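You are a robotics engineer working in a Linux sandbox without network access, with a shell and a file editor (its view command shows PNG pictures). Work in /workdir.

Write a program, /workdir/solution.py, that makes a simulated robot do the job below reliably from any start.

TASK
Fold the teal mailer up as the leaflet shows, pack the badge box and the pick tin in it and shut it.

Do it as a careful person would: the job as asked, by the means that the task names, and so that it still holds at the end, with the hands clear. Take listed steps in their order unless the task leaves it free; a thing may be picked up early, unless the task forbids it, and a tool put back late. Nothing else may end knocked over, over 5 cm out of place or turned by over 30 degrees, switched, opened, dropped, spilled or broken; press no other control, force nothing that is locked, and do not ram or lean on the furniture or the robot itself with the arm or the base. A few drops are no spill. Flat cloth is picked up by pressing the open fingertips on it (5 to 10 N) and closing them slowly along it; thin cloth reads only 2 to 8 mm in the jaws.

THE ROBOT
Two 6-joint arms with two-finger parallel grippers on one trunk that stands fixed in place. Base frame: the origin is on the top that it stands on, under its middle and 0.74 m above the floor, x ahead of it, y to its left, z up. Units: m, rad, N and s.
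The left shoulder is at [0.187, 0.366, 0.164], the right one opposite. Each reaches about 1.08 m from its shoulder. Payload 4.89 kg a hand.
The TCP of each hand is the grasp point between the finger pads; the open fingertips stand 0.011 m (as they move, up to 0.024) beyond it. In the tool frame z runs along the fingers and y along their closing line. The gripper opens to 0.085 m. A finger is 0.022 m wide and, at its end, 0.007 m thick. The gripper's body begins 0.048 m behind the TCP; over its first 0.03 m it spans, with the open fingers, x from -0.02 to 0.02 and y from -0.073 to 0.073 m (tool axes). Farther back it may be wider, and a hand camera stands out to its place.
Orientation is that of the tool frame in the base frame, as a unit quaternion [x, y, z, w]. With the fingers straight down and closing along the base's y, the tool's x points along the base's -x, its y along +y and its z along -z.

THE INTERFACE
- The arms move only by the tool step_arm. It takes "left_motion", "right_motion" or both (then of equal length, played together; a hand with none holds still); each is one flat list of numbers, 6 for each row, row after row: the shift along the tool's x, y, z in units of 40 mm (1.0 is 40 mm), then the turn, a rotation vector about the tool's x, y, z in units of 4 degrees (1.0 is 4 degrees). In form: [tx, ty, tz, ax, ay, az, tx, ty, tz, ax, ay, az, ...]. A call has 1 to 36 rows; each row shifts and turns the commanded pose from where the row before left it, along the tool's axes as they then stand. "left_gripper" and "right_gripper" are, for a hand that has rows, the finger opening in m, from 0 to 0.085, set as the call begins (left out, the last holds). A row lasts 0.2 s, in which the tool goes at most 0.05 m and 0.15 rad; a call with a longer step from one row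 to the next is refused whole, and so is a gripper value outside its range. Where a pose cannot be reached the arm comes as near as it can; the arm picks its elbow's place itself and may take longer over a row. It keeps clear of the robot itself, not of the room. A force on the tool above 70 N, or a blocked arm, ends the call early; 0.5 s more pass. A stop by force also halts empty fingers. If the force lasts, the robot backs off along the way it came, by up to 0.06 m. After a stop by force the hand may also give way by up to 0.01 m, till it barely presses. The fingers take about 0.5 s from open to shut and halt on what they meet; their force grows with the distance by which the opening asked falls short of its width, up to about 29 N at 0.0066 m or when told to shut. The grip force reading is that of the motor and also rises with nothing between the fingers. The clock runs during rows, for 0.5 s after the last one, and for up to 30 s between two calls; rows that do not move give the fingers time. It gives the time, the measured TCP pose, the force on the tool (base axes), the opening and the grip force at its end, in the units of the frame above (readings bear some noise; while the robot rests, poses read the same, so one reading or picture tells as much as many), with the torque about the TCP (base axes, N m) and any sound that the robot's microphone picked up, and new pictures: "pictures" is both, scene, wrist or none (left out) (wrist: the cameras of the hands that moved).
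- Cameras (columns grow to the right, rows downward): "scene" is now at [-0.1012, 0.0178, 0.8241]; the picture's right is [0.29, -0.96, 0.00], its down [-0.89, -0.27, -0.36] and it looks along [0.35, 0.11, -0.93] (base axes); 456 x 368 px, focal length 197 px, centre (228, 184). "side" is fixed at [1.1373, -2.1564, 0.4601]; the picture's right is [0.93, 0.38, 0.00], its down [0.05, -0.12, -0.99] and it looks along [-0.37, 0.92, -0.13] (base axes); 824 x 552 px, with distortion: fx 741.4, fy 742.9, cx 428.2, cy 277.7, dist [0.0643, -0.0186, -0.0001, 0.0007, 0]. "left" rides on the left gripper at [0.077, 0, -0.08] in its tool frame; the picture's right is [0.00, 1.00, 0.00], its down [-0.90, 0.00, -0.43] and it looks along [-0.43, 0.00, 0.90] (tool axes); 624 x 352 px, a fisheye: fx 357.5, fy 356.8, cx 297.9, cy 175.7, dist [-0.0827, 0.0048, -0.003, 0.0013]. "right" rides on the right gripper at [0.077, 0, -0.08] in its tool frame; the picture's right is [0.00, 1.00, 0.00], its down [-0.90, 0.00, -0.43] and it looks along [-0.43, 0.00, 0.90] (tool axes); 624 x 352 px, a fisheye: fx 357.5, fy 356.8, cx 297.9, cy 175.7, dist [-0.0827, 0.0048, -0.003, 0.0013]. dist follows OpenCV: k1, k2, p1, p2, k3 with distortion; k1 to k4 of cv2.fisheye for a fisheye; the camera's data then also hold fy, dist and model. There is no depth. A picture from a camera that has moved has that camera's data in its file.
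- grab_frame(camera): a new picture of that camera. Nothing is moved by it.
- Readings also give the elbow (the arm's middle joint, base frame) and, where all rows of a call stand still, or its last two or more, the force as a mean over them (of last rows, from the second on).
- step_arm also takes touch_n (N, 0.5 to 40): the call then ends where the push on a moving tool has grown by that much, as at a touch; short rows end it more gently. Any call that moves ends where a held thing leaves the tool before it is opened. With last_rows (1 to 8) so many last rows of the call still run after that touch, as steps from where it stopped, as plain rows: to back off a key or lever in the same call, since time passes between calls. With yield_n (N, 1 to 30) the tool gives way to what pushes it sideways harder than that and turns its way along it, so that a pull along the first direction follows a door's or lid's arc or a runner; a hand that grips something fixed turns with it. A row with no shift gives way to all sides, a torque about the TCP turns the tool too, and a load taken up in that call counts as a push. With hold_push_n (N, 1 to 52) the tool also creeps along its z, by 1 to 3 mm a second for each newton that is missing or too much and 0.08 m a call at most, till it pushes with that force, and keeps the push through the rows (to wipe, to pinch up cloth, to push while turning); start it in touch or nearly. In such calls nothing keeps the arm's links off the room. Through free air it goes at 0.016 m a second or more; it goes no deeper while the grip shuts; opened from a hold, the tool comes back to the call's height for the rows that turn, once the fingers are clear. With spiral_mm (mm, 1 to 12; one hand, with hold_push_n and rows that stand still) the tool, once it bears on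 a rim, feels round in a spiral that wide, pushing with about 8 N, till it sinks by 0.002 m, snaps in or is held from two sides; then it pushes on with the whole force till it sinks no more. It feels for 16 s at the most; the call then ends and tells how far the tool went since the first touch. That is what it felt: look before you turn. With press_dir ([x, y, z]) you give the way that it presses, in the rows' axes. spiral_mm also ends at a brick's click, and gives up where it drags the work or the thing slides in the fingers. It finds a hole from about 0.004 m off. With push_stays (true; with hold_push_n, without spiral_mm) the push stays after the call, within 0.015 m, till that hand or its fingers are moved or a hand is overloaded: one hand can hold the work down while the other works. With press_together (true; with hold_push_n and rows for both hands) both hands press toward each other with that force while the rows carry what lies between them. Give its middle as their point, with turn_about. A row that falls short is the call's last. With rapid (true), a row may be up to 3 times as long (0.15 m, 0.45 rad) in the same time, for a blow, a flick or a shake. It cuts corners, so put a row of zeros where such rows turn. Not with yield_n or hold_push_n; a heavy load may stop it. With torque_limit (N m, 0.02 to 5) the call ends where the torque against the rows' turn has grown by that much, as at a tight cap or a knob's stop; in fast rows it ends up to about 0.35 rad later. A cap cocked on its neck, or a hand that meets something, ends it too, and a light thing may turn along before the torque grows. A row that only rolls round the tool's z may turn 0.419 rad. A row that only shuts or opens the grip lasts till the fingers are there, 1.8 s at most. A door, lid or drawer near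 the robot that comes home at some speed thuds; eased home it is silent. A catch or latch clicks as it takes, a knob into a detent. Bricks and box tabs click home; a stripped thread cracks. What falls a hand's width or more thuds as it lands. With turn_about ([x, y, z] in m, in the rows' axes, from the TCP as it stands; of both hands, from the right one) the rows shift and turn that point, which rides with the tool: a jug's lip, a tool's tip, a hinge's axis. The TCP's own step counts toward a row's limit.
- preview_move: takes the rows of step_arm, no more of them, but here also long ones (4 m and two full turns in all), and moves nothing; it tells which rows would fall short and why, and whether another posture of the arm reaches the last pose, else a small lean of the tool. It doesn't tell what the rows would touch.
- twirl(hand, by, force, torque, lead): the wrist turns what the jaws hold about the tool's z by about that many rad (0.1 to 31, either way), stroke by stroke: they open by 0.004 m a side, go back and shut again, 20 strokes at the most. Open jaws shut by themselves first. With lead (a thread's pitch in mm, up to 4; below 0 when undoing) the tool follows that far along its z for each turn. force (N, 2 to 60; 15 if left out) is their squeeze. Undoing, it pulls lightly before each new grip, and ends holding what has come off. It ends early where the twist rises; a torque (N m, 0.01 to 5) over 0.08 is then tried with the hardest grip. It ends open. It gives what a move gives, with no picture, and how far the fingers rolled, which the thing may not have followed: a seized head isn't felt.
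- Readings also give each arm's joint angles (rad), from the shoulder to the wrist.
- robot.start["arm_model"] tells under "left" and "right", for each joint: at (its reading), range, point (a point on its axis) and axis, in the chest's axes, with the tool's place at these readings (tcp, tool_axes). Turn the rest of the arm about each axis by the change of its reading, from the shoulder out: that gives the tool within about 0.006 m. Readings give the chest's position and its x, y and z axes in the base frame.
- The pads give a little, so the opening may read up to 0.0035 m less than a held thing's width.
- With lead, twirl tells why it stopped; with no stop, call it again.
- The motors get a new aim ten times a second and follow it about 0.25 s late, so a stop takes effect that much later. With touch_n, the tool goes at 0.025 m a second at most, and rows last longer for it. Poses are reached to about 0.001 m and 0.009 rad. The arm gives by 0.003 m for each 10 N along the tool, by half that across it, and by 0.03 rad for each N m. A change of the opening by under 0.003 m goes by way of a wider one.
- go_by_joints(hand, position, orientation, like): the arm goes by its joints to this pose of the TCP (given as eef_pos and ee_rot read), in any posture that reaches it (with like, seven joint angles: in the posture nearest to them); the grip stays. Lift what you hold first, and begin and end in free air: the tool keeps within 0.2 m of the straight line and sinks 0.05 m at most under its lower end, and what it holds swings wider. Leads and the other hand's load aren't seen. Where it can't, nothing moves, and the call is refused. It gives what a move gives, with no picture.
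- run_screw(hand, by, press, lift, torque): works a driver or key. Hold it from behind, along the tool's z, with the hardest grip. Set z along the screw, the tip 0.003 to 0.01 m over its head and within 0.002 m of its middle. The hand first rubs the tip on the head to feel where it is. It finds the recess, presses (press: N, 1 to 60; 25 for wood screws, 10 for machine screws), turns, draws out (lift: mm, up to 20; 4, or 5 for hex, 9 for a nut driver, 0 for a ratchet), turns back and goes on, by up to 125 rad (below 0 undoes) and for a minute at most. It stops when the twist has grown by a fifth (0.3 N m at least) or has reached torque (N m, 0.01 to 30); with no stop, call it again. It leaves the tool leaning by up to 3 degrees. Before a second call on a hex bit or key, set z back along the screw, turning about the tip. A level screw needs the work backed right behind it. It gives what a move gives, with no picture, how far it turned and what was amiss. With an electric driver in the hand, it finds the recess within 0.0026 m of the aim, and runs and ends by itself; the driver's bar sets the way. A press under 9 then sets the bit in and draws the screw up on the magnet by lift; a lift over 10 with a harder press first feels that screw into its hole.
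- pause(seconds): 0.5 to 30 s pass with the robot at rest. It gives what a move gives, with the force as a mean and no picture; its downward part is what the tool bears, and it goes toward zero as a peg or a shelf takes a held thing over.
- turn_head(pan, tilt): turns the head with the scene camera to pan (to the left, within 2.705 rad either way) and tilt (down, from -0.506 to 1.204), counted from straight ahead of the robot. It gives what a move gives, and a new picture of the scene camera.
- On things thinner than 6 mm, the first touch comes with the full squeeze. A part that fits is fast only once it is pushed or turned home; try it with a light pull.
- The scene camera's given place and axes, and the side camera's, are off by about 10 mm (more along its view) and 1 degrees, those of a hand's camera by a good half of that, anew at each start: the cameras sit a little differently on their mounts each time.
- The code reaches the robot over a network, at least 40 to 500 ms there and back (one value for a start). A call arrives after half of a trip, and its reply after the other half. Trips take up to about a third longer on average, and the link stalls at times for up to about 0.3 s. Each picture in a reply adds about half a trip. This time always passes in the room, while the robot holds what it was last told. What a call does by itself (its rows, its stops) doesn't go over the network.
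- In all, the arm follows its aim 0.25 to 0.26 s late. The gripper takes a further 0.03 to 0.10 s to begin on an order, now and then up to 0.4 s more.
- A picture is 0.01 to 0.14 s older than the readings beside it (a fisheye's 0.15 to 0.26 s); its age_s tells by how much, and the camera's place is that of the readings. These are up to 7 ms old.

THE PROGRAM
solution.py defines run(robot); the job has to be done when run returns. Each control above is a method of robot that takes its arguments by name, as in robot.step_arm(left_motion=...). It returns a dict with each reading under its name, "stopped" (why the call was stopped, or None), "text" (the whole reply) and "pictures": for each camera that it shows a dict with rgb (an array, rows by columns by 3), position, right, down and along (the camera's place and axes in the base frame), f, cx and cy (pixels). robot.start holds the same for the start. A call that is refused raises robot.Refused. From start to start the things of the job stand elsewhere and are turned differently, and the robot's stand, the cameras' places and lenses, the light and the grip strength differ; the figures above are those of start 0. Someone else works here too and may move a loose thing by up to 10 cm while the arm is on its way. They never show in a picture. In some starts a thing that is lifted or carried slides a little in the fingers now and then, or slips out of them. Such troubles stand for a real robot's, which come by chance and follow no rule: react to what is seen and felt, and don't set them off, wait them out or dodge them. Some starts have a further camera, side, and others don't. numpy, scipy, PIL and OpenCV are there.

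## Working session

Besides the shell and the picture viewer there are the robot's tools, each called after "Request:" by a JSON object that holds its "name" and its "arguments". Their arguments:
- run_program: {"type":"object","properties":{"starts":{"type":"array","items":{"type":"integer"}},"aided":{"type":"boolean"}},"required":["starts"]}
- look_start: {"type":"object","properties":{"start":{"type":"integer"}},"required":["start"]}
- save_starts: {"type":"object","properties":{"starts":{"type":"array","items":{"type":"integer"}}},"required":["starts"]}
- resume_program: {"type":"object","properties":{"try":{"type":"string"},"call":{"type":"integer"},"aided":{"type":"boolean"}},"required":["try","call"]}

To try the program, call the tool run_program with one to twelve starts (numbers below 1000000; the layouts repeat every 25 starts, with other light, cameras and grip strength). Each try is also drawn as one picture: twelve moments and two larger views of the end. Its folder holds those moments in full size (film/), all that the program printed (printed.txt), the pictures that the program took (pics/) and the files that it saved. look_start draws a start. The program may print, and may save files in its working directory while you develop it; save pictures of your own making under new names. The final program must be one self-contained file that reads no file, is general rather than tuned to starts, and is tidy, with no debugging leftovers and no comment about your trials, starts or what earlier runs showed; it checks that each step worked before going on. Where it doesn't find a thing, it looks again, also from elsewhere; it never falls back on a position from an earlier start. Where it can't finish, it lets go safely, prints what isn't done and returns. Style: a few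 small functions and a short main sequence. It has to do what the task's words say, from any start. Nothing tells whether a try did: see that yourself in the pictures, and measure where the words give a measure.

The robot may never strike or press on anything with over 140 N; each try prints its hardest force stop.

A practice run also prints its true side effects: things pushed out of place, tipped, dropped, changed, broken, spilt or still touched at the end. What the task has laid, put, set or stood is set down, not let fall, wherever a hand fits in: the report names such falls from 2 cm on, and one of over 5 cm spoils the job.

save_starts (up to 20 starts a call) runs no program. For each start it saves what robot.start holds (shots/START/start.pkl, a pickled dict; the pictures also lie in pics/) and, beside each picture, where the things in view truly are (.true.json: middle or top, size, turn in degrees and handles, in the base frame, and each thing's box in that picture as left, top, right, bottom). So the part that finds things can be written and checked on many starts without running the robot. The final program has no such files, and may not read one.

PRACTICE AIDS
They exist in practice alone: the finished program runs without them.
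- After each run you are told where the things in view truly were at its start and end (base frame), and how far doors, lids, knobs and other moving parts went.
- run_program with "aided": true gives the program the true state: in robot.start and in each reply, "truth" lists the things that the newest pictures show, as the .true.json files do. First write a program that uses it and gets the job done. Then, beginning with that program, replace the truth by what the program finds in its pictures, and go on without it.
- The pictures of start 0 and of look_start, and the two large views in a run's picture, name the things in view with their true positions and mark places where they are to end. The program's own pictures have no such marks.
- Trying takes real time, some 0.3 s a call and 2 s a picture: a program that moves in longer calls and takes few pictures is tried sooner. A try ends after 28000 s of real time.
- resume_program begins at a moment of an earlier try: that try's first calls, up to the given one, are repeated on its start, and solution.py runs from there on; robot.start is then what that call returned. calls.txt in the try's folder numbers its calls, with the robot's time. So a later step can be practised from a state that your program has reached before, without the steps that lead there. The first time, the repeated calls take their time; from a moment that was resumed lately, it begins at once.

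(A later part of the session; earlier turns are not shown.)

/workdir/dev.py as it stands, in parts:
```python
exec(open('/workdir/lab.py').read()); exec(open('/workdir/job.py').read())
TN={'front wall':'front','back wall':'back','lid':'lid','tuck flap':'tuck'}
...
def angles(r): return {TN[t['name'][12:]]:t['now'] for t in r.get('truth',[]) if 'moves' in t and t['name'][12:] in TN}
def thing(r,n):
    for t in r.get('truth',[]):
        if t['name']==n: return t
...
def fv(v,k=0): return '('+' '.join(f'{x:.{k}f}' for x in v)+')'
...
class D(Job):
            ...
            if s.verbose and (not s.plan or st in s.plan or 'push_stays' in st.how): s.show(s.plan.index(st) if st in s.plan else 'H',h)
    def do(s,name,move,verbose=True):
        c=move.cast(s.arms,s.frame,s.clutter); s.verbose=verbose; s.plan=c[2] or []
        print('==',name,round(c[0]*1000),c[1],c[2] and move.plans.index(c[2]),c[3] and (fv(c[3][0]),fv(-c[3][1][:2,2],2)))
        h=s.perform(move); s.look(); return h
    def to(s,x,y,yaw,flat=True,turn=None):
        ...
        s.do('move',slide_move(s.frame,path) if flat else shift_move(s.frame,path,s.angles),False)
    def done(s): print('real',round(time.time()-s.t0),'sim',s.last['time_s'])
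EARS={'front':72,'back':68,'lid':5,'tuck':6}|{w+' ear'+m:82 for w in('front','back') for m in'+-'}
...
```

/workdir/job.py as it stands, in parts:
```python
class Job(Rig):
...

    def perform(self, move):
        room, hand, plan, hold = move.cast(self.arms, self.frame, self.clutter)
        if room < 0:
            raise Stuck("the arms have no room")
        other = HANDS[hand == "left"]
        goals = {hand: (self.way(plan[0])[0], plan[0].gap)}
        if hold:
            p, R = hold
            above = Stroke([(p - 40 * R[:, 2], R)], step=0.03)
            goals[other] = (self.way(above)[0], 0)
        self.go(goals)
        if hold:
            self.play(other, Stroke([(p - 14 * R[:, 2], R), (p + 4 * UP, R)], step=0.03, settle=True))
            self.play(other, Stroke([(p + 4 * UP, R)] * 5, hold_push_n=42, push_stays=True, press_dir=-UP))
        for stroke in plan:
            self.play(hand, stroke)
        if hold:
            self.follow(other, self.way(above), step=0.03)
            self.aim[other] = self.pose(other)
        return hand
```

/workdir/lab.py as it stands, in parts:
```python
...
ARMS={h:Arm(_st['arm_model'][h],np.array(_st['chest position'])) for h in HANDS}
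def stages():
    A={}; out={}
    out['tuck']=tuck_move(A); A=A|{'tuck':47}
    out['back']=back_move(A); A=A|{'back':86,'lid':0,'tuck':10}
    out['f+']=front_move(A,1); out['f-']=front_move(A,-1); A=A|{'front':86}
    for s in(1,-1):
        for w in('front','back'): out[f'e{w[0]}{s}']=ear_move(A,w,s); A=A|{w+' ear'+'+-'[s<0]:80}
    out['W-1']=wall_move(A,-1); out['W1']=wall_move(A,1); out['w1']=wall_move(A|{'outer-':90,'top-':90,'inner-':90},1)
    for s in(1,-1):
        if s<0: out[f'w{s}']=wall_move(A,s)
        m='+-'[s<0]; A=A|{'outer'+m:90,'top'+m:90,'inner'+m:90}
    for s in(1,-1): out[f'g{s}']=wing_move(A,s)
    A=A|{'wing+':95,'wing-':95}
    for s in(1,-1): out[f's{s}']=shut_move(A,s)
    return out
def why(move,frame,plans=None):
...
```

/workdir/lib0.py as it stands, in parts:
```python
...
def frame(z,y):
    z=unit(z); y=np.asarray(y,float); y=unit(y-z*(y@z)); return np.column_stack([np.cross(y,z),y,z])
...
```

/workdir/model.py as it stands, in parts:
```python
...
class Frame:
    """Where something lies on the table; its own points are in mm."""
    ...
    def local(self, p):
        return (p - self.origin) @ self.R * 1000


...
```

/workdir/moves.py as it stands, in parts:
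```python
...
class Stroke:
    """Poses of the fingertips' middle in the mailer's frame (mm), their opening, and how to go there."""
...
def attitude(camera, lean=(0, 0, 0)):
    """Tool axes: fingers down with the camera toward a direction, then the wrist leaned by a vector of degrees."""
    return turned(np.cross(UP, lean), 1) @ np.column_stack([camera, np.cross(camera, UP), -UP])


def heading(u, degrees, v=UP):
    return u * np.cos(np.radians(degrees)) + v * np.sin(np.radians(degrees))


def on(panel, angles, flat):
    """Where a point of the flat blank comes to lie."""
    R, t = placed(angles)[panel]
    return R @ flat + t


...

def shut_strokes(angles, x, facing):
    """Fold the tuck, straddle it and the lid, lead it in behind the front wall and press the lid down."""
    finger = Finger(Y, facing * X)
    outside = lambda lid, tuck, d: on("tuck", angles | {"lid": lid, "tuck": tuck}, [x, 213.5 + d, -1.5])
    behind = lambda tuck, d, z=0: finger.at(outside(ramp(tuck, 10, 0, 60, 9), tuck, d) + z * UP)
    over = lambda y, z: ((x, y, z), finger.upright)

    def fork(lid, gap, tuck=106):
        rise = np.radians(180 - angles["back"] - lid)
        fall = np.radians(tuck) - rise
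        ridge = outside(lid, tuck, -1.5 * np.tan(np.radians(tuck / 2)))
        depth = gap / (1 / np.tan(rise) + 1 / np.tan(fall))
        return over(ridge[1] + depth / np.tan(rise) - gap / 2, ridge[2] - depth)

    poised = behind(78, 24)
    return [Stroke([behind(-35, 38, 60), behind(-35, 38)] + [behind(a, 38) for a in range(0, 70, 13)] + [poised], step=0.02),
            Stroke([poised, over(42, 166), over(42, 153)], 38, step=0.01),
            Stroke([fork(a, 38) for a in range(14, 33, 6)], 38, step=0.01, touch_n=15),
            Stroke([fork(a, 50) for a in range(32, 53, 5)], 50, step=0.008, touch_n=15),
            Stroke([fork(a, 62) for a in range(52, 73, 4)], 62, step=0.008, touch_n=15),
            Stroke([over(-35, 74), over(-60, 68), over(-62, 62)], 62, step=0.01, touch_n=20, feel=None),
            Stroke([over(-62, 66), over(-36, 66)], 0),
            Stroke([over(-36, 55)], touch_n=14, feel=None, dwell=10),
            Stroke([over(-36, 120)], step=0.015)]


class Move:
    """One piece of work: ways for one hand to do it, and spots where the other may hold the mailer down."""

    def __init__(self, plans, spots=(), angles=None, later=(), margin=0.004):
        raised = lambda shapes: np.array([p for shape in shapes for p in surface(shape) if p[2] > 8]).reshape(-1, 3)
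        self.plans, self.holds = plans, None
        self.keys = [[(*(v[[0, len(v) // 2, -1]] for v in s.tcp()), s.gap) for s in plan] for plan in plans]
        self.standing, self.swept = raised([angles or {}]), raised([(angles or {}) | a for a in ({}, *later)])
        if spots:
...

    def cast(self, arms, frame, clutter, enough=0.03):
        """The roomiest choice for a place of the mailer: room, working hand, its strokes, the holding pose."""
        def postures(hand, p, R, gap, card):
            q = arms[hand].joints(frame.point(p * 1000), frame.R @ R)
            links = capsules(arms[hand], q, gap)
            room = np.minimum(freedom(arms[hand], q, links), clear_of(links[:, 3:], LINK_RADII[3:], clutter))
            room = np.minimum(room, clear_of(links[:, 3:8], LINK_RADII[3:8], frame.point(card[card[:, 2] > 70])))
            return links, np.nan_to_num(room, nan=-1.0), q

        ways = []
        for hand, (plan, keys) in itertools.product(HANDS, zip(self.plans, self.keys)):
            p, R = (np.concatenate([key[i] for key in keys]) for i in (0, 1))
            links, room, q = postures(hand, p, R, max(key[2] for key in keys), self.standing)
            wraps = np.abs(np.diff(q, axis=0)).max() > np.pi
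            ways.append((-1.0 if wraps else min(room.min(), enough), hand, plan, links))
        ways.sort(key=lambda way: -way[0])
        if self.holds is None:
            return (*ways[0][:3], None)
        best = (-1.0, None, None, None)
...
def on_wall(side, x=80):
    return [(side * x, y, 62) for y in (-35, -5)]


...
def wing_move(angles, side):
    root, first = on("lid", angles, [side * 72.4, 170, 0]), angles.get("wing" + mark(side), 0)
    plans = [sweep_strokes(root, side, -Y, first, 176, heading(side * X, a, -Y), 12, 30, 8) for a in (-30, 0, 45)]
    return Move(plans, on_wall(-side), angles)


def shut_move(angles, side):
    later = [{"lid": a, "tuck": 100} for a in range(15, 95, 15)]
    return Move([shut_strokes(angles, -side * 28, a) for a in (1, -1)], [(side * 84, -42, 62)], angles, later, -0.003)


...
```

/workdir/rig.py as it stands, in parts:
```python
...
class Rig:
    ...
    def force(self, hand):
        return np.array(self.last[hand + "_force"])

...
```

Request:
{"name": "resume_program", "arguments": {"try": "066_start4", "call": 189, "aided": true}}

```text
start 4: the program ran to its end; ended at 524 s after 93 calls; force stops 0; side effects: mailer lid is still touched; mailer right side is still touched; mailer right roll is still touched; mailer flap is still touched; picture: runs/067_start4/film.png
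truly, at the start (base frame, m): teal mailer middle [0.301, 0.001, 0.002], turned 112.0 degrees; badge box middle [0.221, -0.269, 0.009], turned -117.0 degrees; teal mailer inside top [0.297, 0.0, 0.003], turned 112.0 degrees; pick tin middle [0.378, 0.355, 0.008], turned -39.0 degrees; teal mailer left inner wall middle [0.369, -0.163, 0.002], turned to 0.0 degrees (shut 90.0, open 0.0); teal mailer left front ear middle [0.415, -0.063, 0.002], turned to -0.0 degrees (shut 90.0, open 0.0); teal mailer left wall top middle [0.357, -0.133, 0.002], turned to 0.0 degrees (shut 90.0, open 0.0); teal mailer left outer wall middle [0.344, -0.103, 0.002], turned to -0.0 degrees (shut 90.0, open 0.0); teal mailer left back ear middle [0.266, -0.124, 0.002], turned to 0.0 degrees (shut 90.0, open 0.0); teal mailer front wall middle [0.377, 0.033, 0.002], turned to 0.0 degrees (shut 90.0, open 0.0)
truly, at the end (base frame, m): teal mailer middle [0.271, -0.016, 0.002], turned 104.0 degrees; badge box middle [0.221, -0.269, 0.009], turned -117.0 degrees; teal mailer inside top [0.267, -0.017, 0.003], turned 104.0 degrees; pick tin middle [0.378, 0.355, 0.008], turned -39.0 degrees; teal mailer tuck flap middle [0.285, -0.013, 0.154], turned to 64.1 degrees (shut 90.0, open 0.0); teal mailer lid middle [0.239, -0.024, 0.107], turned to 26.1 degrees (shut 90.0, open 0.0); teal mailer right wall top middle [0.251, 0.062, 0.061], turned to 95.5 degrees (shut 90.0, open 0.0); teal mailer right front ear middle [0.282, 0.069, 0.031], turned to 89.4 degrees (shut 90.0, open 0.0); teal mailer right lid wing middle [0.235, 0.061, 0.1], turned to 56.9 degrees (shut 90.0, open 0.0); teal mailer left lid wing middle [0.277, -0.098, 0.099], turned to 66.5 degrees (shut 90.0, open 0.0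); teal mailer right outer wall middle [0.25, 0.065, 0.032], turned to 89.5 degrees (shut 90.0, open 0.0); teal mailer right inner wall middle [0.252, 0.058, 0.031], turned to 83.8 degrees (shut 90.0, open 0.0); teal mailer right back ear middle [0.222, 0.054, 0.031], turned to 89.4 degrees (shut 90.0, open 0.0); teal mailer front wall middle [0.324, -0.003, 0.031], turned to 85.7 degrees (shut 90.0, open 0.0); teal mailer left wall top middle [0.291, -0.094, 0.061], turned to 94.9 degrees (shut 90.0, open 0.0); teal mailer back wall middle [0.219, -0.029, 0.032], turned to 88.4 degrees (shut 90.0, open 0.0)
truly, parts that move: teal mailer left inner wall turns from 90 (shut) to 0 (open) degrees: 0 at the start, 0 to 100.9 on the way, 85.1 at the end; teal mailer left front ear turns from 90 (shut) to 0 (open) degrees: -0 at the start, -0 to 90.1 on the way, 89.4 at the end; teal mailer left wall top turns from 90 (shut) to 0 (open) degrees: 0 at the start, 0 to 95.5 on the way, 94.9 at the end; teal mailer left outer wall turns from 90 (shut) to 0 (open) degrees: -0 at the start, -0 to 90.5 on the way, 89.5 at the end; teal mailer left back ear turns from 90 (shut) to 0 (open) degrees: 0 at the start, 0 to 90.1 on the way, 89.4 at the end; teal mailer front wall turns from 90 (shut) to 0 (open) degrees: 0 at the start, 0 to 90.4 on the way, 85.7 at the end; teal mailer right front ear turns from 90 (shut) to 0 (open) degrees: 86.1 at the start, 86.1 to 93.5 on the way, 89.4 at the end; teal mailer back wall turns from 90 (shut) to 0 (open) degrees: 74.4 at the start, 74.4 to 88.4 on the way, 88.4 at the end
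2) t+=90 
0 r (-224 -1 4) g0 F(0 -0 0) i+=89 
1 r (-220 -0 1) g0 F(1 0 0)  
2 r! (-217 -0 1) g0 F(-0 -1 -1)  
3 r (-217 0 1) g0 F(-16 2 1)  
4 r (-183 -0 51) g0 F(-2 0 -0) i-=50 o-=3 t+=93 t-=13 
5 r (-230 1 36) g0 F(1 0 -0) i-=21 o-=-0 t-=0 
6 r (-226 0 4) g0 F(-0 -0 -0)  
7 r (-189 -0 38) g0 F(-2 0 -1) i-=35 o-=8 t-=7 (0 -2)-1/0
8 r (-97 -1 62) g0 F(-1 1 -1) eB-=89 eF-=89 i+=87 i-=22 o-=87 t-=2 
9 r (-76 -1 71) g0 F(0 -1 4) i-=65 o-=89 t-=15 
10 r (-73 -1 62) g0 F(-1 1 18) i-=33 o-=86 t-=86 
11 r (-70 -1 61) g0 F(-0 0 15) o-=89 t-=94 (0 -2)-1/0
12 r (-106 0 130) g0 F(-0 1 -0) eF-=87 i-=36 o-=50 t-=54 (0 -2)-1/0
13 r (-117 10 57) g85 F(-0 0 0) eB-=82 i-=40 t-=60 (0 -2)-1/0
14 r (-51 11 74) g85 F(-1 0 -0) eB-=89 eF-=89 i-=37 o-=88 t-=54 
15 r (-59 11 68) g67 F(-1 -1 -0)  (1 -1)-2/0
16 r (-67 11 63) g49 F(-2 0 0)  (1 -0)-2/0
17 r (-62 37 43) g49 F(-0 1 1) i-=51 t-=77 (1 -0)-2/0
18 r (-67 37 37) g37 F(0 1 0) i-=58 t-=84 (1 -0)-2/0
19 r (-72 37 35) g27 F(2 0 1) i-=65 t-=90 (1 -0)-2/0
20 r (-74 36 34) g21 F(7 2 6) i-=69 t-=93 (1 -0)-2/0
21 r (-76 35 35) g16 F(7 -0 5) i-=89 t-=80 
22 r (-79 35 34) g10 F(3 -2 6) i-=101 
   SOUND heard: click, click
23 r (-79 34 19) g10 F(1 3 34) i-=89 t-=91 
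24 r (-82 38 93) g26 F(0 0 0)  
M (0.310 0.000) 97.6 B=85 eB+=90 eB-=89 F=86 eF+=89 eF-=89 i+=86 i-=89 o+=90 o-=90 t+=93 t-=90 tuck=10 t=444
== g- 30 right 0 ('(80 -35 62)', '(-0.00 -0.00)')
H l (79 -35 61) g0 F(5 8 39)  
0 r (-95 94 120) g0 F(-0 -0 0)  
1 r (-37 47 120) g0 F(-0 0 1) i+=84 t+=96 w-=106 (3 17)-13/18
2 r (-106 7 183) g0 F(-0 0 -1) lid=5 w-=67 (2 17)-13/20
M (0.289 -0.005) 83.7 B=85 eB+=89 eB-=89 F=86 eF+=89 eF-=89 i+=85 i-=89 lid=5 o+=90 o-=90 t+=95 t-=90 tuck=11 w-=67 t=475
== g+ 30 left 0 ('(-80 -35 62)', '(-0.00 -0.00)')
H r (-79 -35 61) g0 F(-4 6 39) i-=87 t-=94 
0 l (97 88 120) g0 F(1 -1 0)  
1 l (36 42 119) g0 F(1 -1 3) w+=110 (-2 20)14/15
2 l (105 2 183) g0 F(0 0 -1) lid=8 w+=64 (-2 20)14/16
M (0.265 -0.014) 101.6 B=86 eB+=89 eB-=89 F=86 eF+=89 eF-=89 i+=85 i-=85 lid=8 o+=90 o-=90 t+=95 t-=95 tuck=11 w+=64 w-=67 t=505
== shut 18 right 1 ('(84 -42 64)', '(-0.00 -0.29)')
H l (83 -44 61) g0 F(4 4 41)  (0 0)0/1
0 r (-29 32 167) g0 F(1 -1 2) lid=19 tuck=16 (-1 -1)0/1
1 r (-28 43 154) g38 F(-1 1 3) lid=25 (-1 -1)0/1
2 r (-28 5 133) g43 F(-3 3 6) B=88 tuck=59 w+=59 (-1 -2)0/2
3 r! (-28 -0 124) g56 F(0 3 6) tuck=64 w+=57 (-3 -5)2/0
STUCK the right hand stopped in row 5 (right hand): the force on the tool changed by as much as was asked; the 
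real 274 sim 523.6
```

View /workdir/runs/067_start4/film.png

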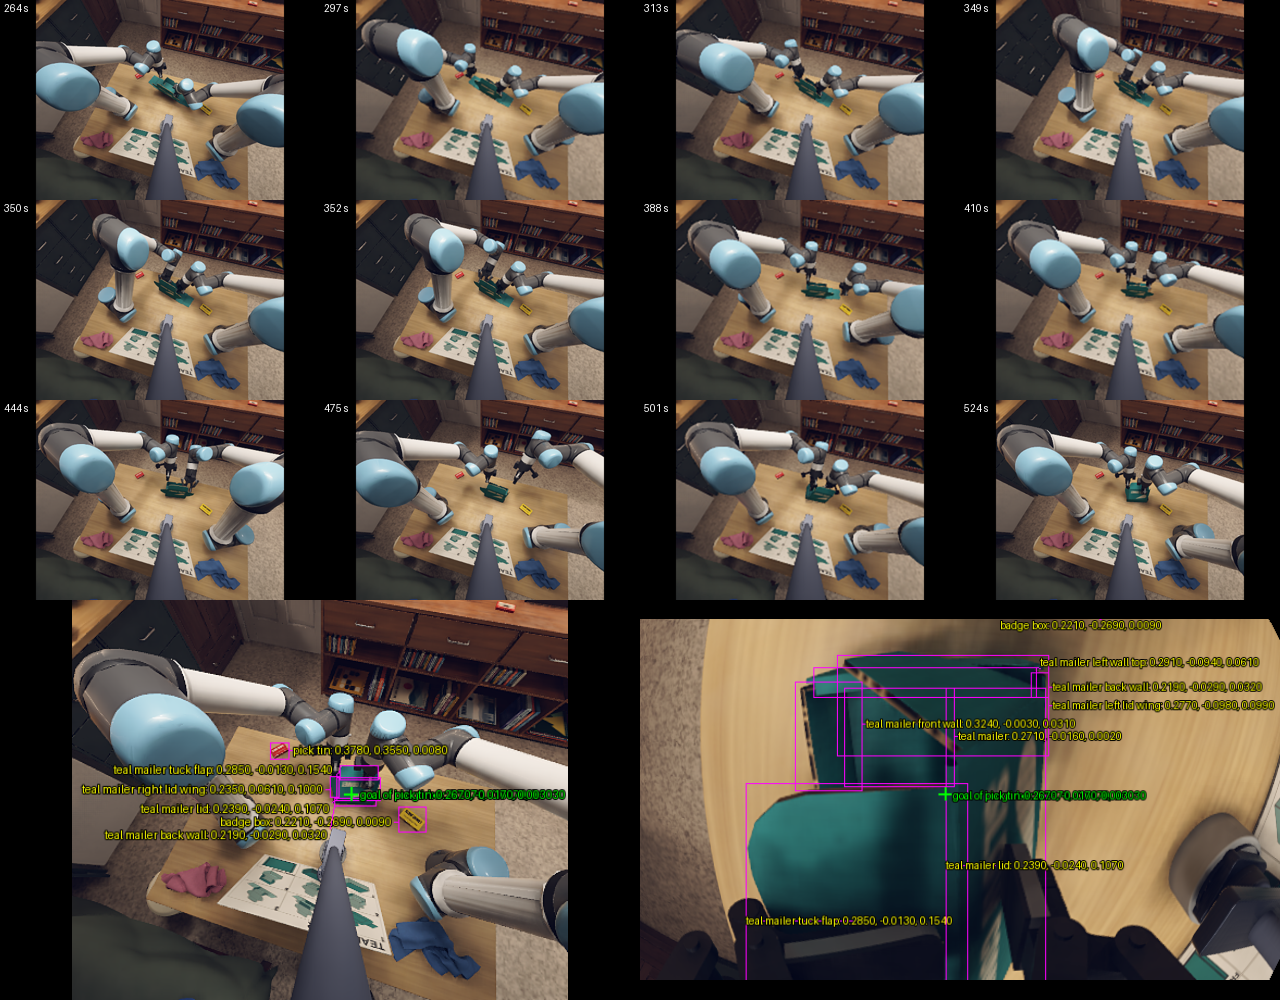

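```bash
cd /workdir; head -12 runs/067_start4/printed.txt; sed -n '225,290p' runs/067_start4/calls.txt | awk '{printf "%s:%s:%s ", $1,$2,substr($4,1,4)}'; ls runs/067_start4/film
```

```text
M (0.310 0.046) 71.5 B=84 eB+=90 eB-=80 F=86 eF+=90 eF-=87 i+=92 o+=90 t+=89 tuck=10 t=349
0 l (79 37 84) g26 F(0 1 0)  
M (0.309 0.046) 71.9 B=84 eB+=89 eB-=80 F=86 eF+=89 eF-=87 i+=91 o+=90 t+=88 tuck=10 t=351
== move 30 left 0 None
M (0.309 -0.000) 99.1 B=84 eB+=89 eB-=80 F=86 eF+=89 eF-=86 i+=92 o+=90 t+=87 tuck=10 t=368
== w- 30 right 0 ('(80 -35 64)', '(-0.00 -0.29)')
H l (79 -35 61) g0 F(4 9 42) t+=90 
0 r (-224 -1 4) g0 F(0 -0 0) i+=89 
1 r (-220 -0 1) g0 F(1 0 0)  
2 r! (-217 -0 1) g0 F(-0 -1 -1)  
3 r (-217 0 1) g0 F(-16 2 1)  
4 r (-183 -0 51) g0 F(-2 0 -0) i-=50 o-=3 t+=93 t-=13 
225:410.0:step 226:412.2:step 227:413.6:step 228:418.2:paus 229:419.9:step 230:423.5:step 231:425.7:step 232:426.7:step 233:427.8:step 234:430.0:step 235:431.5:step 236:432.6:step 237:433.8:step 238:434.6:step 239:436.2:step 240:437.8:step 241:441.2:step 242:443.2:step 243:444.2:step 244:444.3:grab 245:445.7:step 246:449.1:step 247:450.0:go_b 248:450.8:go_b 249:451.8:step 250:452.6:go_b 251:454.3:step 252:457.9:step 253:462.7:step 254:471.3:paus 255:474.0:step 256:475.0:step 257:475.1:grab 258:476.8:step 259:478.6:step 260:479.5:go_b 261:480.3:go_b 262:481.3:step 263:482.2:go_b 264:483.8:step 265:487.4:step 266:492.2:step 267:500.8:paus 268:503.6:step 269:504.6:step 270:504.8:grab 271:505.9:step 272:509.1:step 273:510.0:go_b 274:510.8:go_b 275:511.8:step 276:512.6:step 277:513.5:go_b 278:515.1:step 279:518.1:step 280:519.5:step 281:522.0:step 282:523.6:step 00_264s.png
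01_297s.png
02_313s.png
03_349s.png
04_350s.png
05_352s.png
06_388s.png
07_410s.png
08_444s.png
09_475s.png
10_501s.png
11_524s.png
```

```bash
cd /workdir; python3 - <<'E'
s=open('moves.py').read()
s=s.replace("for y in (-35, -5)]","for y in (-5, -15)]")
open('moves.py','w').write(s)
E
cat > solution.py <<'E'
exec(open('/workdir/dev.py').read())
A={'front':86,'back':85,'lid':0,'tuck':10}|{k+m:90 for k in('front ear','back ear','outer','top','inner') for m in '+-'}
def split(m,k,n):
  for P in m.plans:
    s=P[k]; P[k:k+1]=[Stroke(s.poses[i:i+n],s.gap*1000,**(s.how if i+n>=len(s.poses) else s.how|{'dwell':0})) for i in range(0,len(s.poses),n)]
  return m
def run(robot):
  x=D(robot,A); x.dec=1; x.gap={'left':0,'right':0.026}; x.shots=(3,5,7); x.shotcams=('left',)
  try:
    x.do('g-',split(wing_move(x.angles,-1),1,3))
  except Stuck as e: print('STUCK',e)
  x.done()
E
```

```text
(no output)
```

Request:
{"name": "resume_program", "arguments": {"try": "067_start4", "call": 244, "aided": true}}

```text
start 4: the program ran to its end; ended at 480 s after 26 calls; force stops 0; side effects: none; picture: runs/068_start4/film.png
truly, at the start (base frame, m): teal mailer middle [0.301, 0.001, 0.002], turned 112.0 degrees; badge box middle [0.221, -0.269, 0.009], turned -117.0 degrees; teal mailer inside top [0.297, 0.0, 0.003], turned 112.0 degrees; pick tin middle [0.378, 0.355, 0.008], turned -39.0 degrees; teal mailer left inner wall middle [0.369, -0.163, 0.002], turned to 0.0 degrees (shut 90.0, open 0.0); teal mailer left front ear middle [0.415, -0.063, 0.002], turned to -0.0 degrees (shut 90.0, open 0.0); teal mailer left wall top middle [0.357, -0.133, 0.002], turned to 0.0 degrees (shut 90.0, open 0.0); teal mailer left outer wall middle [0.344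, -0.103, 0.002], turned to -0.0 degrees (shut 90.0, open 0.0); teal mailer left back ear middle [0.266, -0.124, 0.002], turned to 0.0 degrees (shut 90.0, open 0.0); teal mailer front wall middle [0.377, 0.033, 0.002], turned to 0.0 degrees (shut 90.0, open 0.0)
truly, at the end (base frame, m): teal mailer middle [0.311, 0.0, 0.002], turned 97.0 degrees; badge box middle [0.221, -0.269, 0.009], turned -117.0 degrees; teal mailer inside top [0.307, -0.001, 0.003], turned 97.0 degrees; pick tin middle [0.378, 0.355, 0.008], turned -39.0 degrees; teal mailer right wall top middle [0.3, 0.08, 0.06], turned to 93.0 degrees (shut 90.0, open 0.0); teal mailer right lid wing middle [0.236, 0.085, 0.111], turned to -0.1 degrees (shut 90.0, open 0.0); teal mailer right outer wall middle [0.3, 0.083, 0.031], turned to 89.5 degrees (shut 90.0, open 0.0); teal mailer right inner wall middle [0.301, 0.076, 0.031], turned to 86.3 degrees (shut 90.0, open 0.0); teal mailer right back ear middle [0.269, 0.075, 0.032], turned to 89.4 degrees (shut 90.0, open 0.0); teal mailer lid middle [0.248, -0.008, 0.111], turned to -1.4 degrees (shut 90.0, open 0.0); teal mailer left lid wing middle [0.278, -0.075, 0.114], turned to 95.1 degrees (shut 90.0, open 0.0); teal mailer tuck flap middle [0.244, -0.009, 0.187], turned to 10.2 degrees (shut 90.0, open 0.0); teal mailer front wall middle [0.365, 0.007, 0.031], turned to 85.8 degrees (shut 90.0, open 0.0); teal mailer back wall middle [0.256, -0.007, 0.031], turned to 85.0 degrees (shut 90.0, open 0.0); teal mailer left wall top middle [0.321, -0.08, 0.06], turned to 92.9 degrees (shut 90.0, open 0.0); teal mailer left outer wall middle [0.321, -0.083, 0.031], turned to 89.5 degrees (shut 90.0, open 0.0)
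truly, parts that move: teal mailer left inner wall turns from 90 (shut) to 0 (open) degrees: 0 at the start, 0 to 103.5 on the way, 86.4 at the end; teal mailer left front ear turns from 90 (shut) to 0 (open) degrees: -0 at the start, -0 to 89.5 on the way, 89.4 at the end; teal mailer left wall top turns from 90 (shut) to 0 (open) degrees: 0 at the start, 0 to 94.1 on the way, 92.9 at the end; teal mailer left outer wall turns from 90 (shut) to 0 (open) degrees: -0 at the start, -0 to 89.8 on the way, 89.5 at the end; teal mailer left back ear turns from 90 (shut) to 0 (open) degrees: 0 at the start, 0 to 91.4 on the way, 89.4 at the end; teal mailer front wall turns from 90 (shut) to 0 (open) degrees: 0 at the start, 0 to 86.2 on the way, 85.8 at the end; teal mailer right back ear turns from 90 (shut) to 0 (open) degrees: 89.9 at the start, 89.4 to 90.4 on the way, 89.4 at the end; teal mailer right inner wall turns from 90 (shut) to 0 (open) degrees: 91.7 at the start, 86.1 to 92 on the way, 86.3 at the end
M (0.310 0.000) 97.4 B=85 eB+=90 eB-=89 F=86 eF+=89 eF-=89 i+=86 i-=86 o+=90 o-=90 t+=93 t-=93 tuck=10 t=444
== g- 30 right 0 ('(80 -5 62)', '(-0.00 -0.00)')
H l (79 -5 61) g0 F(5.2 7.2 41.8)  
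0 r (-95 94 120) g0 F(-0.7 0.2 0.7)  
1 r (-105 83 118) g0 F(1.1 -0.4 -0.3)  
2 r (-112 63 118) g0 F(0.0 1.6 0.4) lid=5 w-=14 
3 r (-104 38 118) g0 F(-0.7 1.9 0.1) w-=51 
4 r (-86 25 118) g0 F(-2.5 1.2 0.4) w-=90 
5 r (-58 25 118) g0 F(-0.5 -0.7 0.2) lid=1 w-=128 
6 r (-39 42 119) g0 F(-0.6 -1.0 0.5) lid=-4 w-=154 
7 r (-37 48 119) g0 F(-0.4 -1.1 -0.5) lid=-6 w-=160 
8 r (-106 6 185) g0 F(0.8 -0.5 -0.4) lid=-2 w-=95 
M (0.311 0.000) 97.4 B=85 eB+=90 eB-=89 F=86 eF+=89 eF-=89 i+=86 i-=86 o+=90 o-=90 t+=93 t-=93 tuck=10 w-=95 t=480
real 74 sim 480.2
```

```bash
cd /workdir; python3 - <<'E'
s=open('moves.py').read()
a=s.index('def shut_strokes'); b=s.index('class Move')
s=s[:a]+'''def bend_strokes(angles, x, facing, peak):
    """Pinch the tuck on the upright lid and turn it forward about its crease."""
    root = on("lid", angles | {"lid": 0}, [x, 213.5, 0])
    pose = lambda a, d=22: (root + d * heading(UP, a, -Y), attitude(facing * X, -a * Y))
    return [Stroke([pose(0, 85), pose(0)], 70, step=0.03),
            Stroke([pose(0)] * 3, 0),
            Stroke([pose(a) for a in np.linspace(0, peak, 16)], 0, dwell=5),
            Stroke([pose(a) for a in np.linspace(peak, 55, 7)], 0),
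            Stroke([pose(55), pose(55), pose(55, 75)], 40, step=0.03)]


def shut_strokes(angles, x, facing):
    """Straddle the tuck and the lid, lead the tuck in behind the front wall and press the lid down."""
    R = attitude(facing * X)
    over = lambda y, z: ((x, y, z), R)

    def fork(lid, gap, tuck=110, above=0):
        rise = np.radians(180 - angles["back"] - lid)
        fall = np.radians(tuck) - rise
        ridge = on("tuck", angles | {"lid": lid, "tuck": tuck}, [x, 213.5 - 1.5 * np.tan(np.radians(tuck / 2)), -1.5])
        depth = gap / (1 / np.tan(rise) + 1 / np.tan(fall))
        return over(ridge[1] + depth / np.tan(rise) - gap / 2, ridge[2] - depth + above)

    first = fork(12, 34)[0]
    return [Stroke([over(first[1] + 6, z) for z in (235, 200)] + [over(first[1] + 10, 175), fork(12, 34)], 34, step=0.008),
            Stroke([fork(a, 34) for a in range(14, 35, 5)], 34, step=0.008, touch_n=15),
            Stroke([fork(a, 44) for a in range(34, 55, 5)], 44, step=0.008, touch_n=15),
            Stroke([fork(a, 56) for a in range(54, 71, 4)], 56, step=0.008, touch_n=15),
            Stroke([over(-30, 76), over(-55, 70), over(-60, 64)], 56, step=0.01, touch_n=20, feel=None),
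            Stroke([over(-62, 68), over(-36, 68)], 0),
            Stroke([over(-36, 55)], touch_n=14, feel=None, dwell=10),
            Stroke([over(-36, 120)], step=0.015)]


'''+s[b:]
s=s.replace('''def shut_move(angles, side):
    later = [{"lid": a, "tuck": 100} for a in range(15, 95, 15)]
    return Move([shut_strokes(angles, -side * 28, a) for a in (1, -1)], [(side * 84, -42, 62)], angles, later, -0.003)
''','''def bend_move(angles, side):
    plans = [bend_strokes(angles, -side * 20, -side, peak) for peak in (100, 85, 70)]
    return Move(plans, on_wall(side), angles)


def shut_move(angles):
    return Move([shut_strokes(angles, 0, a) for a in (1, -1)], (), angles)


def pick_move(item):
    """Grip an item, given in the mailer's frame by its middle and long side, by the upper half of its long faces."""
    middle, along, width = item
    grip = lambda z, facing: (middle * [1, 1, 0] + z * UP, attitude(facing * along))
    return Move([[Stroke([grip(70, a), grip(25, a), grip(8, a)], 80, step=0.03),
                  Stroke([grip(8, a)] * 2, width + 12),
                  Stroke([grip(8, a)] * 2, width - 8),
                  Stroke([grip(20, a), grip(100, a)], width - 8, step=0.02)] for a in (1, -1)])


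def place_move(angles, width, floor):
    """Lower the item in the hand into the box, onto what lies at the height of floor."""
    pose = lambda z, facing: ((0, -7, max(z, 18)), attitude(facing * X))
    return Move([[Stroke([pose(130, a), pose(floor + 28, a)], width - 8, step=0.02),
                  Stroke([pose(floor + 8, a)], width - 8, touch_n=5, feel=None),
                  Stroke([pose(floor + 8, a)] * 2, width + 5),
                  Stroke([pose(floor + 25, a), pose(130, a)], width + 5, step=0.02)] for a in (1, -1)], (), angles)
''')
s=s.replace("def cast(self, arms, frame, clutter, enough=0.03):","def cast(self, arms, frame, clutter, hands=HANDS, enough=0.03):").replace("itertools.product(HANDS, zip(self.plans, self.keys))","itertools.product(hands, zip(self.plans, self.keys))")
open('moves.py','w').write(s)
s=open('job.py').read()
s=s.replace("def perform(self, move):","def perform(self, move, hands=HANDS):").replace("self.frame, self.clutter)\n        if room","self.frame, self.clutter, hands)\n        if room")
open('job.py','w').write(s)
s=open('dev.py').read()
s=s.replace("def do(s,name,move,verbose=True):","def do(s,name,move,verbose=True,hands=HANDS):").replace("move.cast(s.arms,s.frame,s.clutter)","move.cast(s.arms,s.frame,s.clutter,hands)").replace("h=s.perform(move)","h=s.perform(move,hands)")
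s=s.replace("    def done(s)","""    def pack(s,name,width,floor):
        t=thing(s.last,name); m=s.frame.local(np.array(t['centre'])); u=heading(X,t['yaw']-s.frame.yaw,Y)
        h=HANDS[t['centre'][1]<0]
        s.do('pick',pick_move((m,u,width)),False,[h]); print('gap',s.last[h+'_finger_gap'],s.force(h)); s.do('place',place_move(s.angles,width,floor),True,[h])
        t=thing(s.last,name); t and print(name,fv(s.frame.local(np.array(t['centre']))),t['yaw']-s.frame.yaw,t['tilt'])
    def done(s)""")
open('dev.py','w').write(s)
s=open('lab.py').read()
s=s.replace("for s in(1,-1): out[f's{s}']=shut_move(A,s)","for s in(1,-1): out[f'b{s}']=bend_move(A,s)\n    out['s']=shut_move(A|{'tuck':50}); out['p']=place_move(A,50,3)")
open('lab.py','w').write(s)
E
cat > tmp/t3.py <<'E'
exec(open('/workdir/lab.py').read())
S=stages()
for n in ('b1','b-1','s','p'):
  m=S[n]; print(n)
  for x,y in((0.22,0.03),(0.3,0.0),(0.38,0.03),(0.46,0.03)):
    cs=[m.cast(ARMS,Frame(x,y,yaw),np.zeros((0,3))) for yaw in range(30,151,15)]
    print((x,y),' '.join('%4.0f%s%s'%(max(-99,1000*c[0]),(c[1] or '-')[0],c[2] and m.plans.index(c[2])) for c in cs))
for s in S['s'].plans[0]: print(s.gap,[tuple(p.round().astype(int)[1:].tolist()) for p,R in s.poses])
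import json; print([t for t in json.load(open('shots/4/pics/000_scene.true.json')) if t['name'] in('badge box','pick tin')] if 0 else '')
E
python3 tmp/t3.py; ls shots/4 shots/4/pics; python3 -c "
import json;d=json.load(open('shots/4/pics/000_scene.true.json'));d=d if isinstance(d,list) else d.get('things',d);print([t for t in d if t['name'] in('badge box','pick tin')])"
```

```text
b1
(0.22, 0.03)   11r2   30r2   30r0   30r0   30r0   30r0   30r0   30r0   30r0
(0.3, 0.0)   23r2   30r0   30r0   30r0   30r0   30r0   30r0   30r0   30r0
(0.38, 0.03)   21r2   30r0   30r0   30r0   30r0   30r0   30r0   30r0   30r1
(0.46, 0.03)   26r2   30r0   30r0   30r0   30r0   30r0   30r1   30r2   30r2
b-1
(0.22, 0.03)   30l0   30l0   30l0   30l0   30l0   30l0   30l0   30l0   25l2
(0.3, 0.0)   30l0   30l0   30l0   30l0   30l0   30l0   30l0   30l0   23l2
(0.38, 0.03)   30l0   30l0   30l0   30l0   30l0   30l0   30l0   30l0   30l2
(0.46, 0.03)   30l1   30l1   30l0   30l0   30l0   30l0   30l0   30l0   30l2
s
(0.22, 0.03)   27l0   27l0   27l0   27l0   27l0   27l0   27l0   27r0   27r0
(0.3, 0.0)   27l0   27l0   27r1   27r0   27l0   27l0   27r0   27r0   27r0
(0.38, 0.03)   27r1   27l0   27l0   27r0   27l0   27r0   27l0   27l0   27l0
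(0.46, 0.03)   27l0   27r1   27l0   27l0   27r0   27r0   27l0   27r0   27r0
p
(0.22, 0.03)   21r0   21r1   21r1   21r0   19r0   21l0   21l0   21l0   21l0
(0.3, 0.0)   21r0   21r1   21r0   21r0   16l0   21l0   21l0   21l0   21l0
(0.38, 0.03)   21r1   21r1   21r0   20r0   15r0   17l0   21l0   21l0   21l0
(0.46, 0.03)   21r1   21r1   21r0   18r0   15l0   16l0   21l0   21l0   21l0
0.034 [(35, 235), (35, 200), (39, 175), (29, 147)]
0.034 [(26, 145), (19, 141), (13, 137), (8, 132), (3, 127)]
0.044 [(2, 120), (-2, 115), (-5, 110), (-8, 105), (-10, 100)]
0.056 [(-7, 92), (-8, 89), (-9, 86), (-11, 83), (-12, 80)]
0.056 [(-30, 76), (-55, 70), (-60, 64)]
0.0 [(-62, 68), (-36, 68)]
0.0 [(-36, 55)]
0.0 [(-36, 120)]

shots/4:
pics
start.pkl

shots/4/pics:
000_left.json
000_left.png
000_left.true.json
000_right.json
000_right.png
000_right.true.json
000_scene.json
000_scene.png
000_scene.true.json
000_side.json
000_side.png
000_side.true.json
[{'name': 'badge box', 'centre': [0.221, -0.269, 0.009], 'size': [0.092, 0.05, 0.017], 'yaw': -117.0, 'tilt': 0, 'foot_top_z': [0.0, 0.017], 'box': [300, 190, 325, 213]}, {'name': 'pick tin', 'centre': [0.378, 0.355, 0.008], 'size': [0.075, 0.046, 0.016], 'yaw': -39.0, 'tilt': 0, 'foot_top_z': [0.0, 0.016], 'box': [182, 131, 199, 146]}]
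```

```bash
cd /workdir; python3 - <<'E'
s=open('moves.py').read()
s=s.replace('''    first = fork(12, 34)[0]
    return [Stroke([over(first[1] + 6, z) for z in (235, 200)] + [over(first[1] + 10, 175), fork(12, 34)], 34, step=0.008),
            Stroke([fork(a, 34) for a in range(14, 35, 5)], 34, step=0.008, touch_n=15),''','''    def press(lid, tuck, above=0):
        _, y, z = on("tuck", angles | {"lid": lid, "tuck": tuck}, [x, 245, -1.5])
        return over(y + 25, z + above)

    lid, tuck = angles["lid"], angles["tuck"]
    down = [press(*a) for a in np.linspace((lid, tuck), (8, 105), 6)]
    return [Stroke([press(lid, tuck, 55), press(lid, tuck, 12)] + down, 50, step=0.008),
            Stroke([fork(a, 34) for a in range(9, 35, 5)], 34, step=0.008, touch_n=15),''')
open('moves.py','w').write(s)
E
cat > solution.py <<'E'
exec(open('/workdir/dev.py').read())
A={'front':86,'back':85,'lid':0,'tuck':10}|{k+m:90 for k in('front ear','back ear','outer','top','inner') for m in '+-'}
def run(robot):
  x=D(robot,A); x.dec=1; x.gap={'left':0,'right':0.026}; x.wrist=True
  try:
    x.pack('badge box',50,3); x.pack('pick tin',46,20)
    x.do('g-',wing_move(x.angles,-1),False)
    x.do('g+',wing_move(x.angles,1),False)
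    x.do('bend',bend_move(x.angles,1))
    x.shots=(0,2,3,4); x.shotcams=('scene',)
    x.do('shut',shut_move(x.angles))
  except Stuck as e: print('STUCK',e)
  x.done()
E
```

```text
(no output)
```

Request:
{"name": "resume_program", "arguments": {"try": "067_start4", "call": 244, "aided": true}}

```text
start 4: the program ran to its end; ended at 454 s after 6 calls; force stops 0; side effects: none; picture: runs/069_start4/film.png
truly, at the start (base frame, m): teal mailer middle [0.301, 0.001, 0.002], turned 112.0 degrees; badge box middle [0.221, -0.269, 0.009], turned -117.0 degrees; teal mailer inside top [0.297, 0.0, 0.003], turned 112.0 degrees; pick tin middle [0.378, 0.355, 0.008], turned -39.0 degrees; teal mailer left inner wall middle [0.369, -0.163, 0.002], turned to 0.0 degrees (shut 90.0, open 0.0); teal mailer left front ear middle [0.415, -0.063, 0.002], turned to -0.0 degrees (shut 90.0, open 0.0); teal mailer left wall top middle [0.357, -0.133, 0.002], turned to 0.0 degrees (shut 90.0, open 0.0); teal mailer left outer wall middle [0.344, -0.103, 0.002], turned to -0.0 degrees (shut 90.0, open 0.0); teal mailer left back ear middle [0.266, -0.124, 0.002], turned to 0.0 degrees (shut 90.0, open 0.0); teal mailer front wall middle [0.377, 0.033, 0.002], turned to 0.0 degrees (shut 90.0, open 0.0)
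truly, at the end (base frame, m): teal mailer middle [0.31, 0.0, 0.002], turned 97.0 degrees; badge box middle [0.221, -0.269, 0.009], turned -117.0 degrees; pick tin middle [0.378, 0.355, 0.008], turned -39.0 degrees; teal mailer left lid wing middle [0.262, -0.1, 0.111], turned to 0.5 degrees (shut 90.0, open 0.0); teal mailer left outer wall middle [0.321, -0.083, 0.031], turned to 89.5 degrees (shut 90.0, open 0.0); teal mailer left wall top middle [0.32, -0.079, 0.06], turned to 92.9 degrees (shut 90.0, open 0.0); teal mailer left inner wall middle [0.32, -0.075, 0.031], turned to 86.4 degrees (shut 90.0, open 0.0); teal mailer back wall middle [0.255, -0.007, 0.031], turned to 85.0 degrees (shut 90.0, open 0.0); teal mailer lid middle [0.249, -0.008, 0.111], turned to 1.2 degrees (shut 90.0, open 0.0); teal mailer tuck flap middle [0.249, -0.008, 0.187], turned to 10.5 degrees (shut 90.0, open 0.0); teal mailer front wall middle [0.364, 0.007, 0.031], turned to 85.8 degrees (shut 90.0, open 0.0); teal mailer right inner wall middle [0.3, 0.076, 0.031], turned to 86.4 degrees (shut 90.0, open 0.0); teal mailer right wall top middle [0.3, 0.08, 0.06], turned to 92.9 degrees (shut 90.0, open 0.0); teal mailer right lid wing middle [0.237, 0.085, 0.112], turned to 0.2 degrees (shut 90.0, open 0.0); teal mailer right outer wall middle [0.299, 0.083, 0.031], turned to 89.5 degrees (shut 90.0, open 0.0); teal mailer right front ear middle [0.331, 0.084, 0.031], turned to 89.4 degrees (shut 90.0, open 0.0)
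truly, parts that move: teal mailer left inner wall turns from 90 (shut) to 0 (open) degrees: 0 at the start, 0 to 86.4 on the way, 86.4 at the end; teal mailer left front ear turns from 90 (shut) to 0 (open) degrees: -0 at the start, -0 to -0 on the way, -0 at the end; teal mailer left wall top turns from 90 (shut) to 0 (open) degrees: 0 at the start, 0 to 92.9 on the way, 92.9 at the end; teal mailer left outer wall turns from 90 (shut) to 0 (open) degrees: -0 at the start, -0 to 89.5 on the way, 89.5 at the end; teal mailer left back ear turns from 90 (shut) to 0 (open) degrees: 0 at the start, 0 to 89.4 on the way, 89.4 at the end; teal mailer front wall turns from 90 (shut) to 0 (open) degrees: 0 at the start, 0 to 85.8 on the way, 85.8 at the end; teal mailer left lid wing turns from 90 (shut) to 0 (open) degrees: 0.5 at the start, 0.5 to 0.5 on the way, 0.5 at the end; teal mailer right wall top turns from 90 (shut) to 0 (open) degrees: 92.9 at the start, 92.9 to 92.9 on the way, 92.9 at the end
M (0.310 0.000) 97.4 B=85 eB+=89 eB-=89 F=86 eF+=89 eF-=90 i+=86 i-=86 o+=90 o-=90 t+=93 t-=93 tuck=10 t=444
== pick 3 right 0 None
STUCK the right hand fell short
real 10 sim 454.1
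```

```bash
cd /workdir; cat > tmp/t4.py <<'E'
exec(open('/workdir/lab.py').read())
import json
f=Frame(0.31,0,97.4)
m=pick_move((f.local(np.array([0.221,-0.269,0])),heading(X,-117-97.4,Y),50)); why(m,f)
for s in range(25):
    T={}
    for c in('scene','side','left','right'):
        try: d=json.load(open(f'shots/{s}/pics/000_{c}.true.json'))
        except FileNotFoundError: continue
        d=d if isinstance(d,list) else d.get('things',d)
        T|={t['name']:t for t in d}
    out=[]
    for n in('badge box','pick tin'):
        if n not in T: out.append('?'); continue
        t=T[n]; m=pick_move((f.local(np.array(t['centre'])),heading(X,t['yaw']-f.yaw,Y),50))
        out.append(f"{t['centre'][:2]} {[round(1000*m.cast(ARMS,f,np.zeros((0,3)),[h])[0]) for h in HANDS]} {t['size']}")
    print(s,*out)
E
python3 tmp/t4.py; tail -3 runs/069_start4/calls.txt
```

```text
left 0 nan 0 lim [104.  72.  78. 148.  80.  46.] roll [129. 129.] post 54 own 283
left 1 nan 0 lim [104.  72.  78. 148.  80. 124.] roll [-51. -51.] post 54 own 283
right 0 nan 0 lim [164.  49.   1. 139.  80. 118.] roll [-57. -57.] post 187 own 5
right 1 nan 0 lim [164.  49.   1. 139.  80.  52.] roll [123. 123.] post 187 own 5
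0 [0.111, -0.276] [30, -43] [0.092, 0.05, 0.017] [0.192, 0.385] [-102, -3] [0.075, 0.046, 0.016]
1 [0.108, -0.251] [30, -19] [0.092, 0.05, 0.017] [0.208, 0.393] [-45, -1] [0.075, 0.046, 0.016]
2 [0.228, -0.35] [21, -17] [0.092, 0.05, 0.017] [0.235, 0.315] [-6, 30] [0.075, 0.046, 0.016]
3 [0.151, -0.234] [30, -5] [0.092, 0.05, 0.017] [0.21, 0.399] [-39, -3] [0.075, 0.046, 0.016]
4 [0.221, -0.269] [30, 3] [0.092, 0.05, 0.017] [0.378, 0.355] [30, 30] [0.075, 0.046, 0.016]
5 [0.173, -0.259] [30, -11] [0.092, 0.05, 0.017] [0.264, 0.398] [-6, 17] [0.075, 0.046, 0.016]
6 [0.267, -0.244] [30, 26] [0.092, 0.05, 0.017] [0.204, 0.389] [-67, -1] [0.075, 0.046, 0.016]
7 [0.138, -0.275] [30, -20] [0.092, 0.05, 0.017] [0.171, 0.342] [-82, 11] [0.075, 0.046, 0.016]
8 [0.181, -0.293] [30, -22] [0.092, 0.05, 0.017] [0.253, 0.346] [-5, 30] [0.075, 0.046, 0.016]
9 [0.203, -0.327] [25, -20] [0.092, 0.05, 0.017] [0.18, 0.351] [-71, 9] [0.075, 0.046, 0.016]
10 [0.216, -0.325] [28, -17] [0.092, 0.05, 0.017] [0.086, 0.295] [-1000, 28] [0.075, 0.046, 0.016]
11 [0.173, 0.27] [-15, 30] [0.092, 0.05, 0.017] [0.253, -0.602] [-1000, 23] [0.075, 0.046, 0.016]
12 [0.133, -0.303] [26, -74] [0.092, 0.05, 0.017] [0.177, 0.366] [-1000, 1] [0.075, 0.046, 0.016]
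13 [0.128, -0.264] [30, -20] [0.092, 0.05, 0.017] [0.158, 0.272] [-19, 30] [0.075, 0.046, 0.016]
14 [0.276, -0.401] [21, 2] [0.092, 0.05, 0.017] [0.171, 0.26] [-12, 30] [0.075, 0.046, 0.016]
15 [0.196, -0.377] [1, -59] [0.092, 0.05, 0.017] [0.226, 0.362] [-19, 16] [0.075, 0.046, 0.016]
16 [0.157, -0.269] [30, -18] [0.092, 0.05, 0.017] [0.263, 0.46] [-15, -1000] [0.075, 0.046, 0.016]
17 [0.2, -0.362] [9, -56] [0.092, 0.05, 0.017] [0.116, 0.282] [-42, 30] [0.075, 0.046, 0.016]
18 [0.196, 0.214] [14, 30] [0.092, 0.05, 0.017] [0.258, -0.559] [-1000, 12] [0.075, 0.046, 0.016]
19 [0.287, -0.214] [30, 30] [0.092, 0.05, 0.017] [0.616, 0.456] [30, -1000] [0.075, 0.046, 0.016]
20 [0.153, -0.244] [30, -9] [0.092, 0.05, 0.017] [0.486, 0.129] [30, 30] [0.075, 0.046, 0.016]
21 [0.156, -0.273] [30, -19] [0.092, 0.05, 0.017] [0.289, 0.423] [7, 19] [0.075, 0.046, 0.016]
22 [0.165, -0.224] [30, 4] [0.092, 0.05, 0.017] [0.298, 0.35] [15, 30] [0.075, 0.046, 0.016]
23 [0.103, -0.245] [30, -18] [0.092, 0.05, 0.017] [0.203, 0.373] [-59, 5] [0.075, 0.046, 0.016]
24 [0.151, -0.262] [30, -17] [0.092, 0.05, 0.017] [0.283, 0.316] [14, 30] [0.075, 0.046, 0.016]
248 452.7 s go_by_joints
249 452.8 s grab_frame
250 454.1 s step_arm
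```

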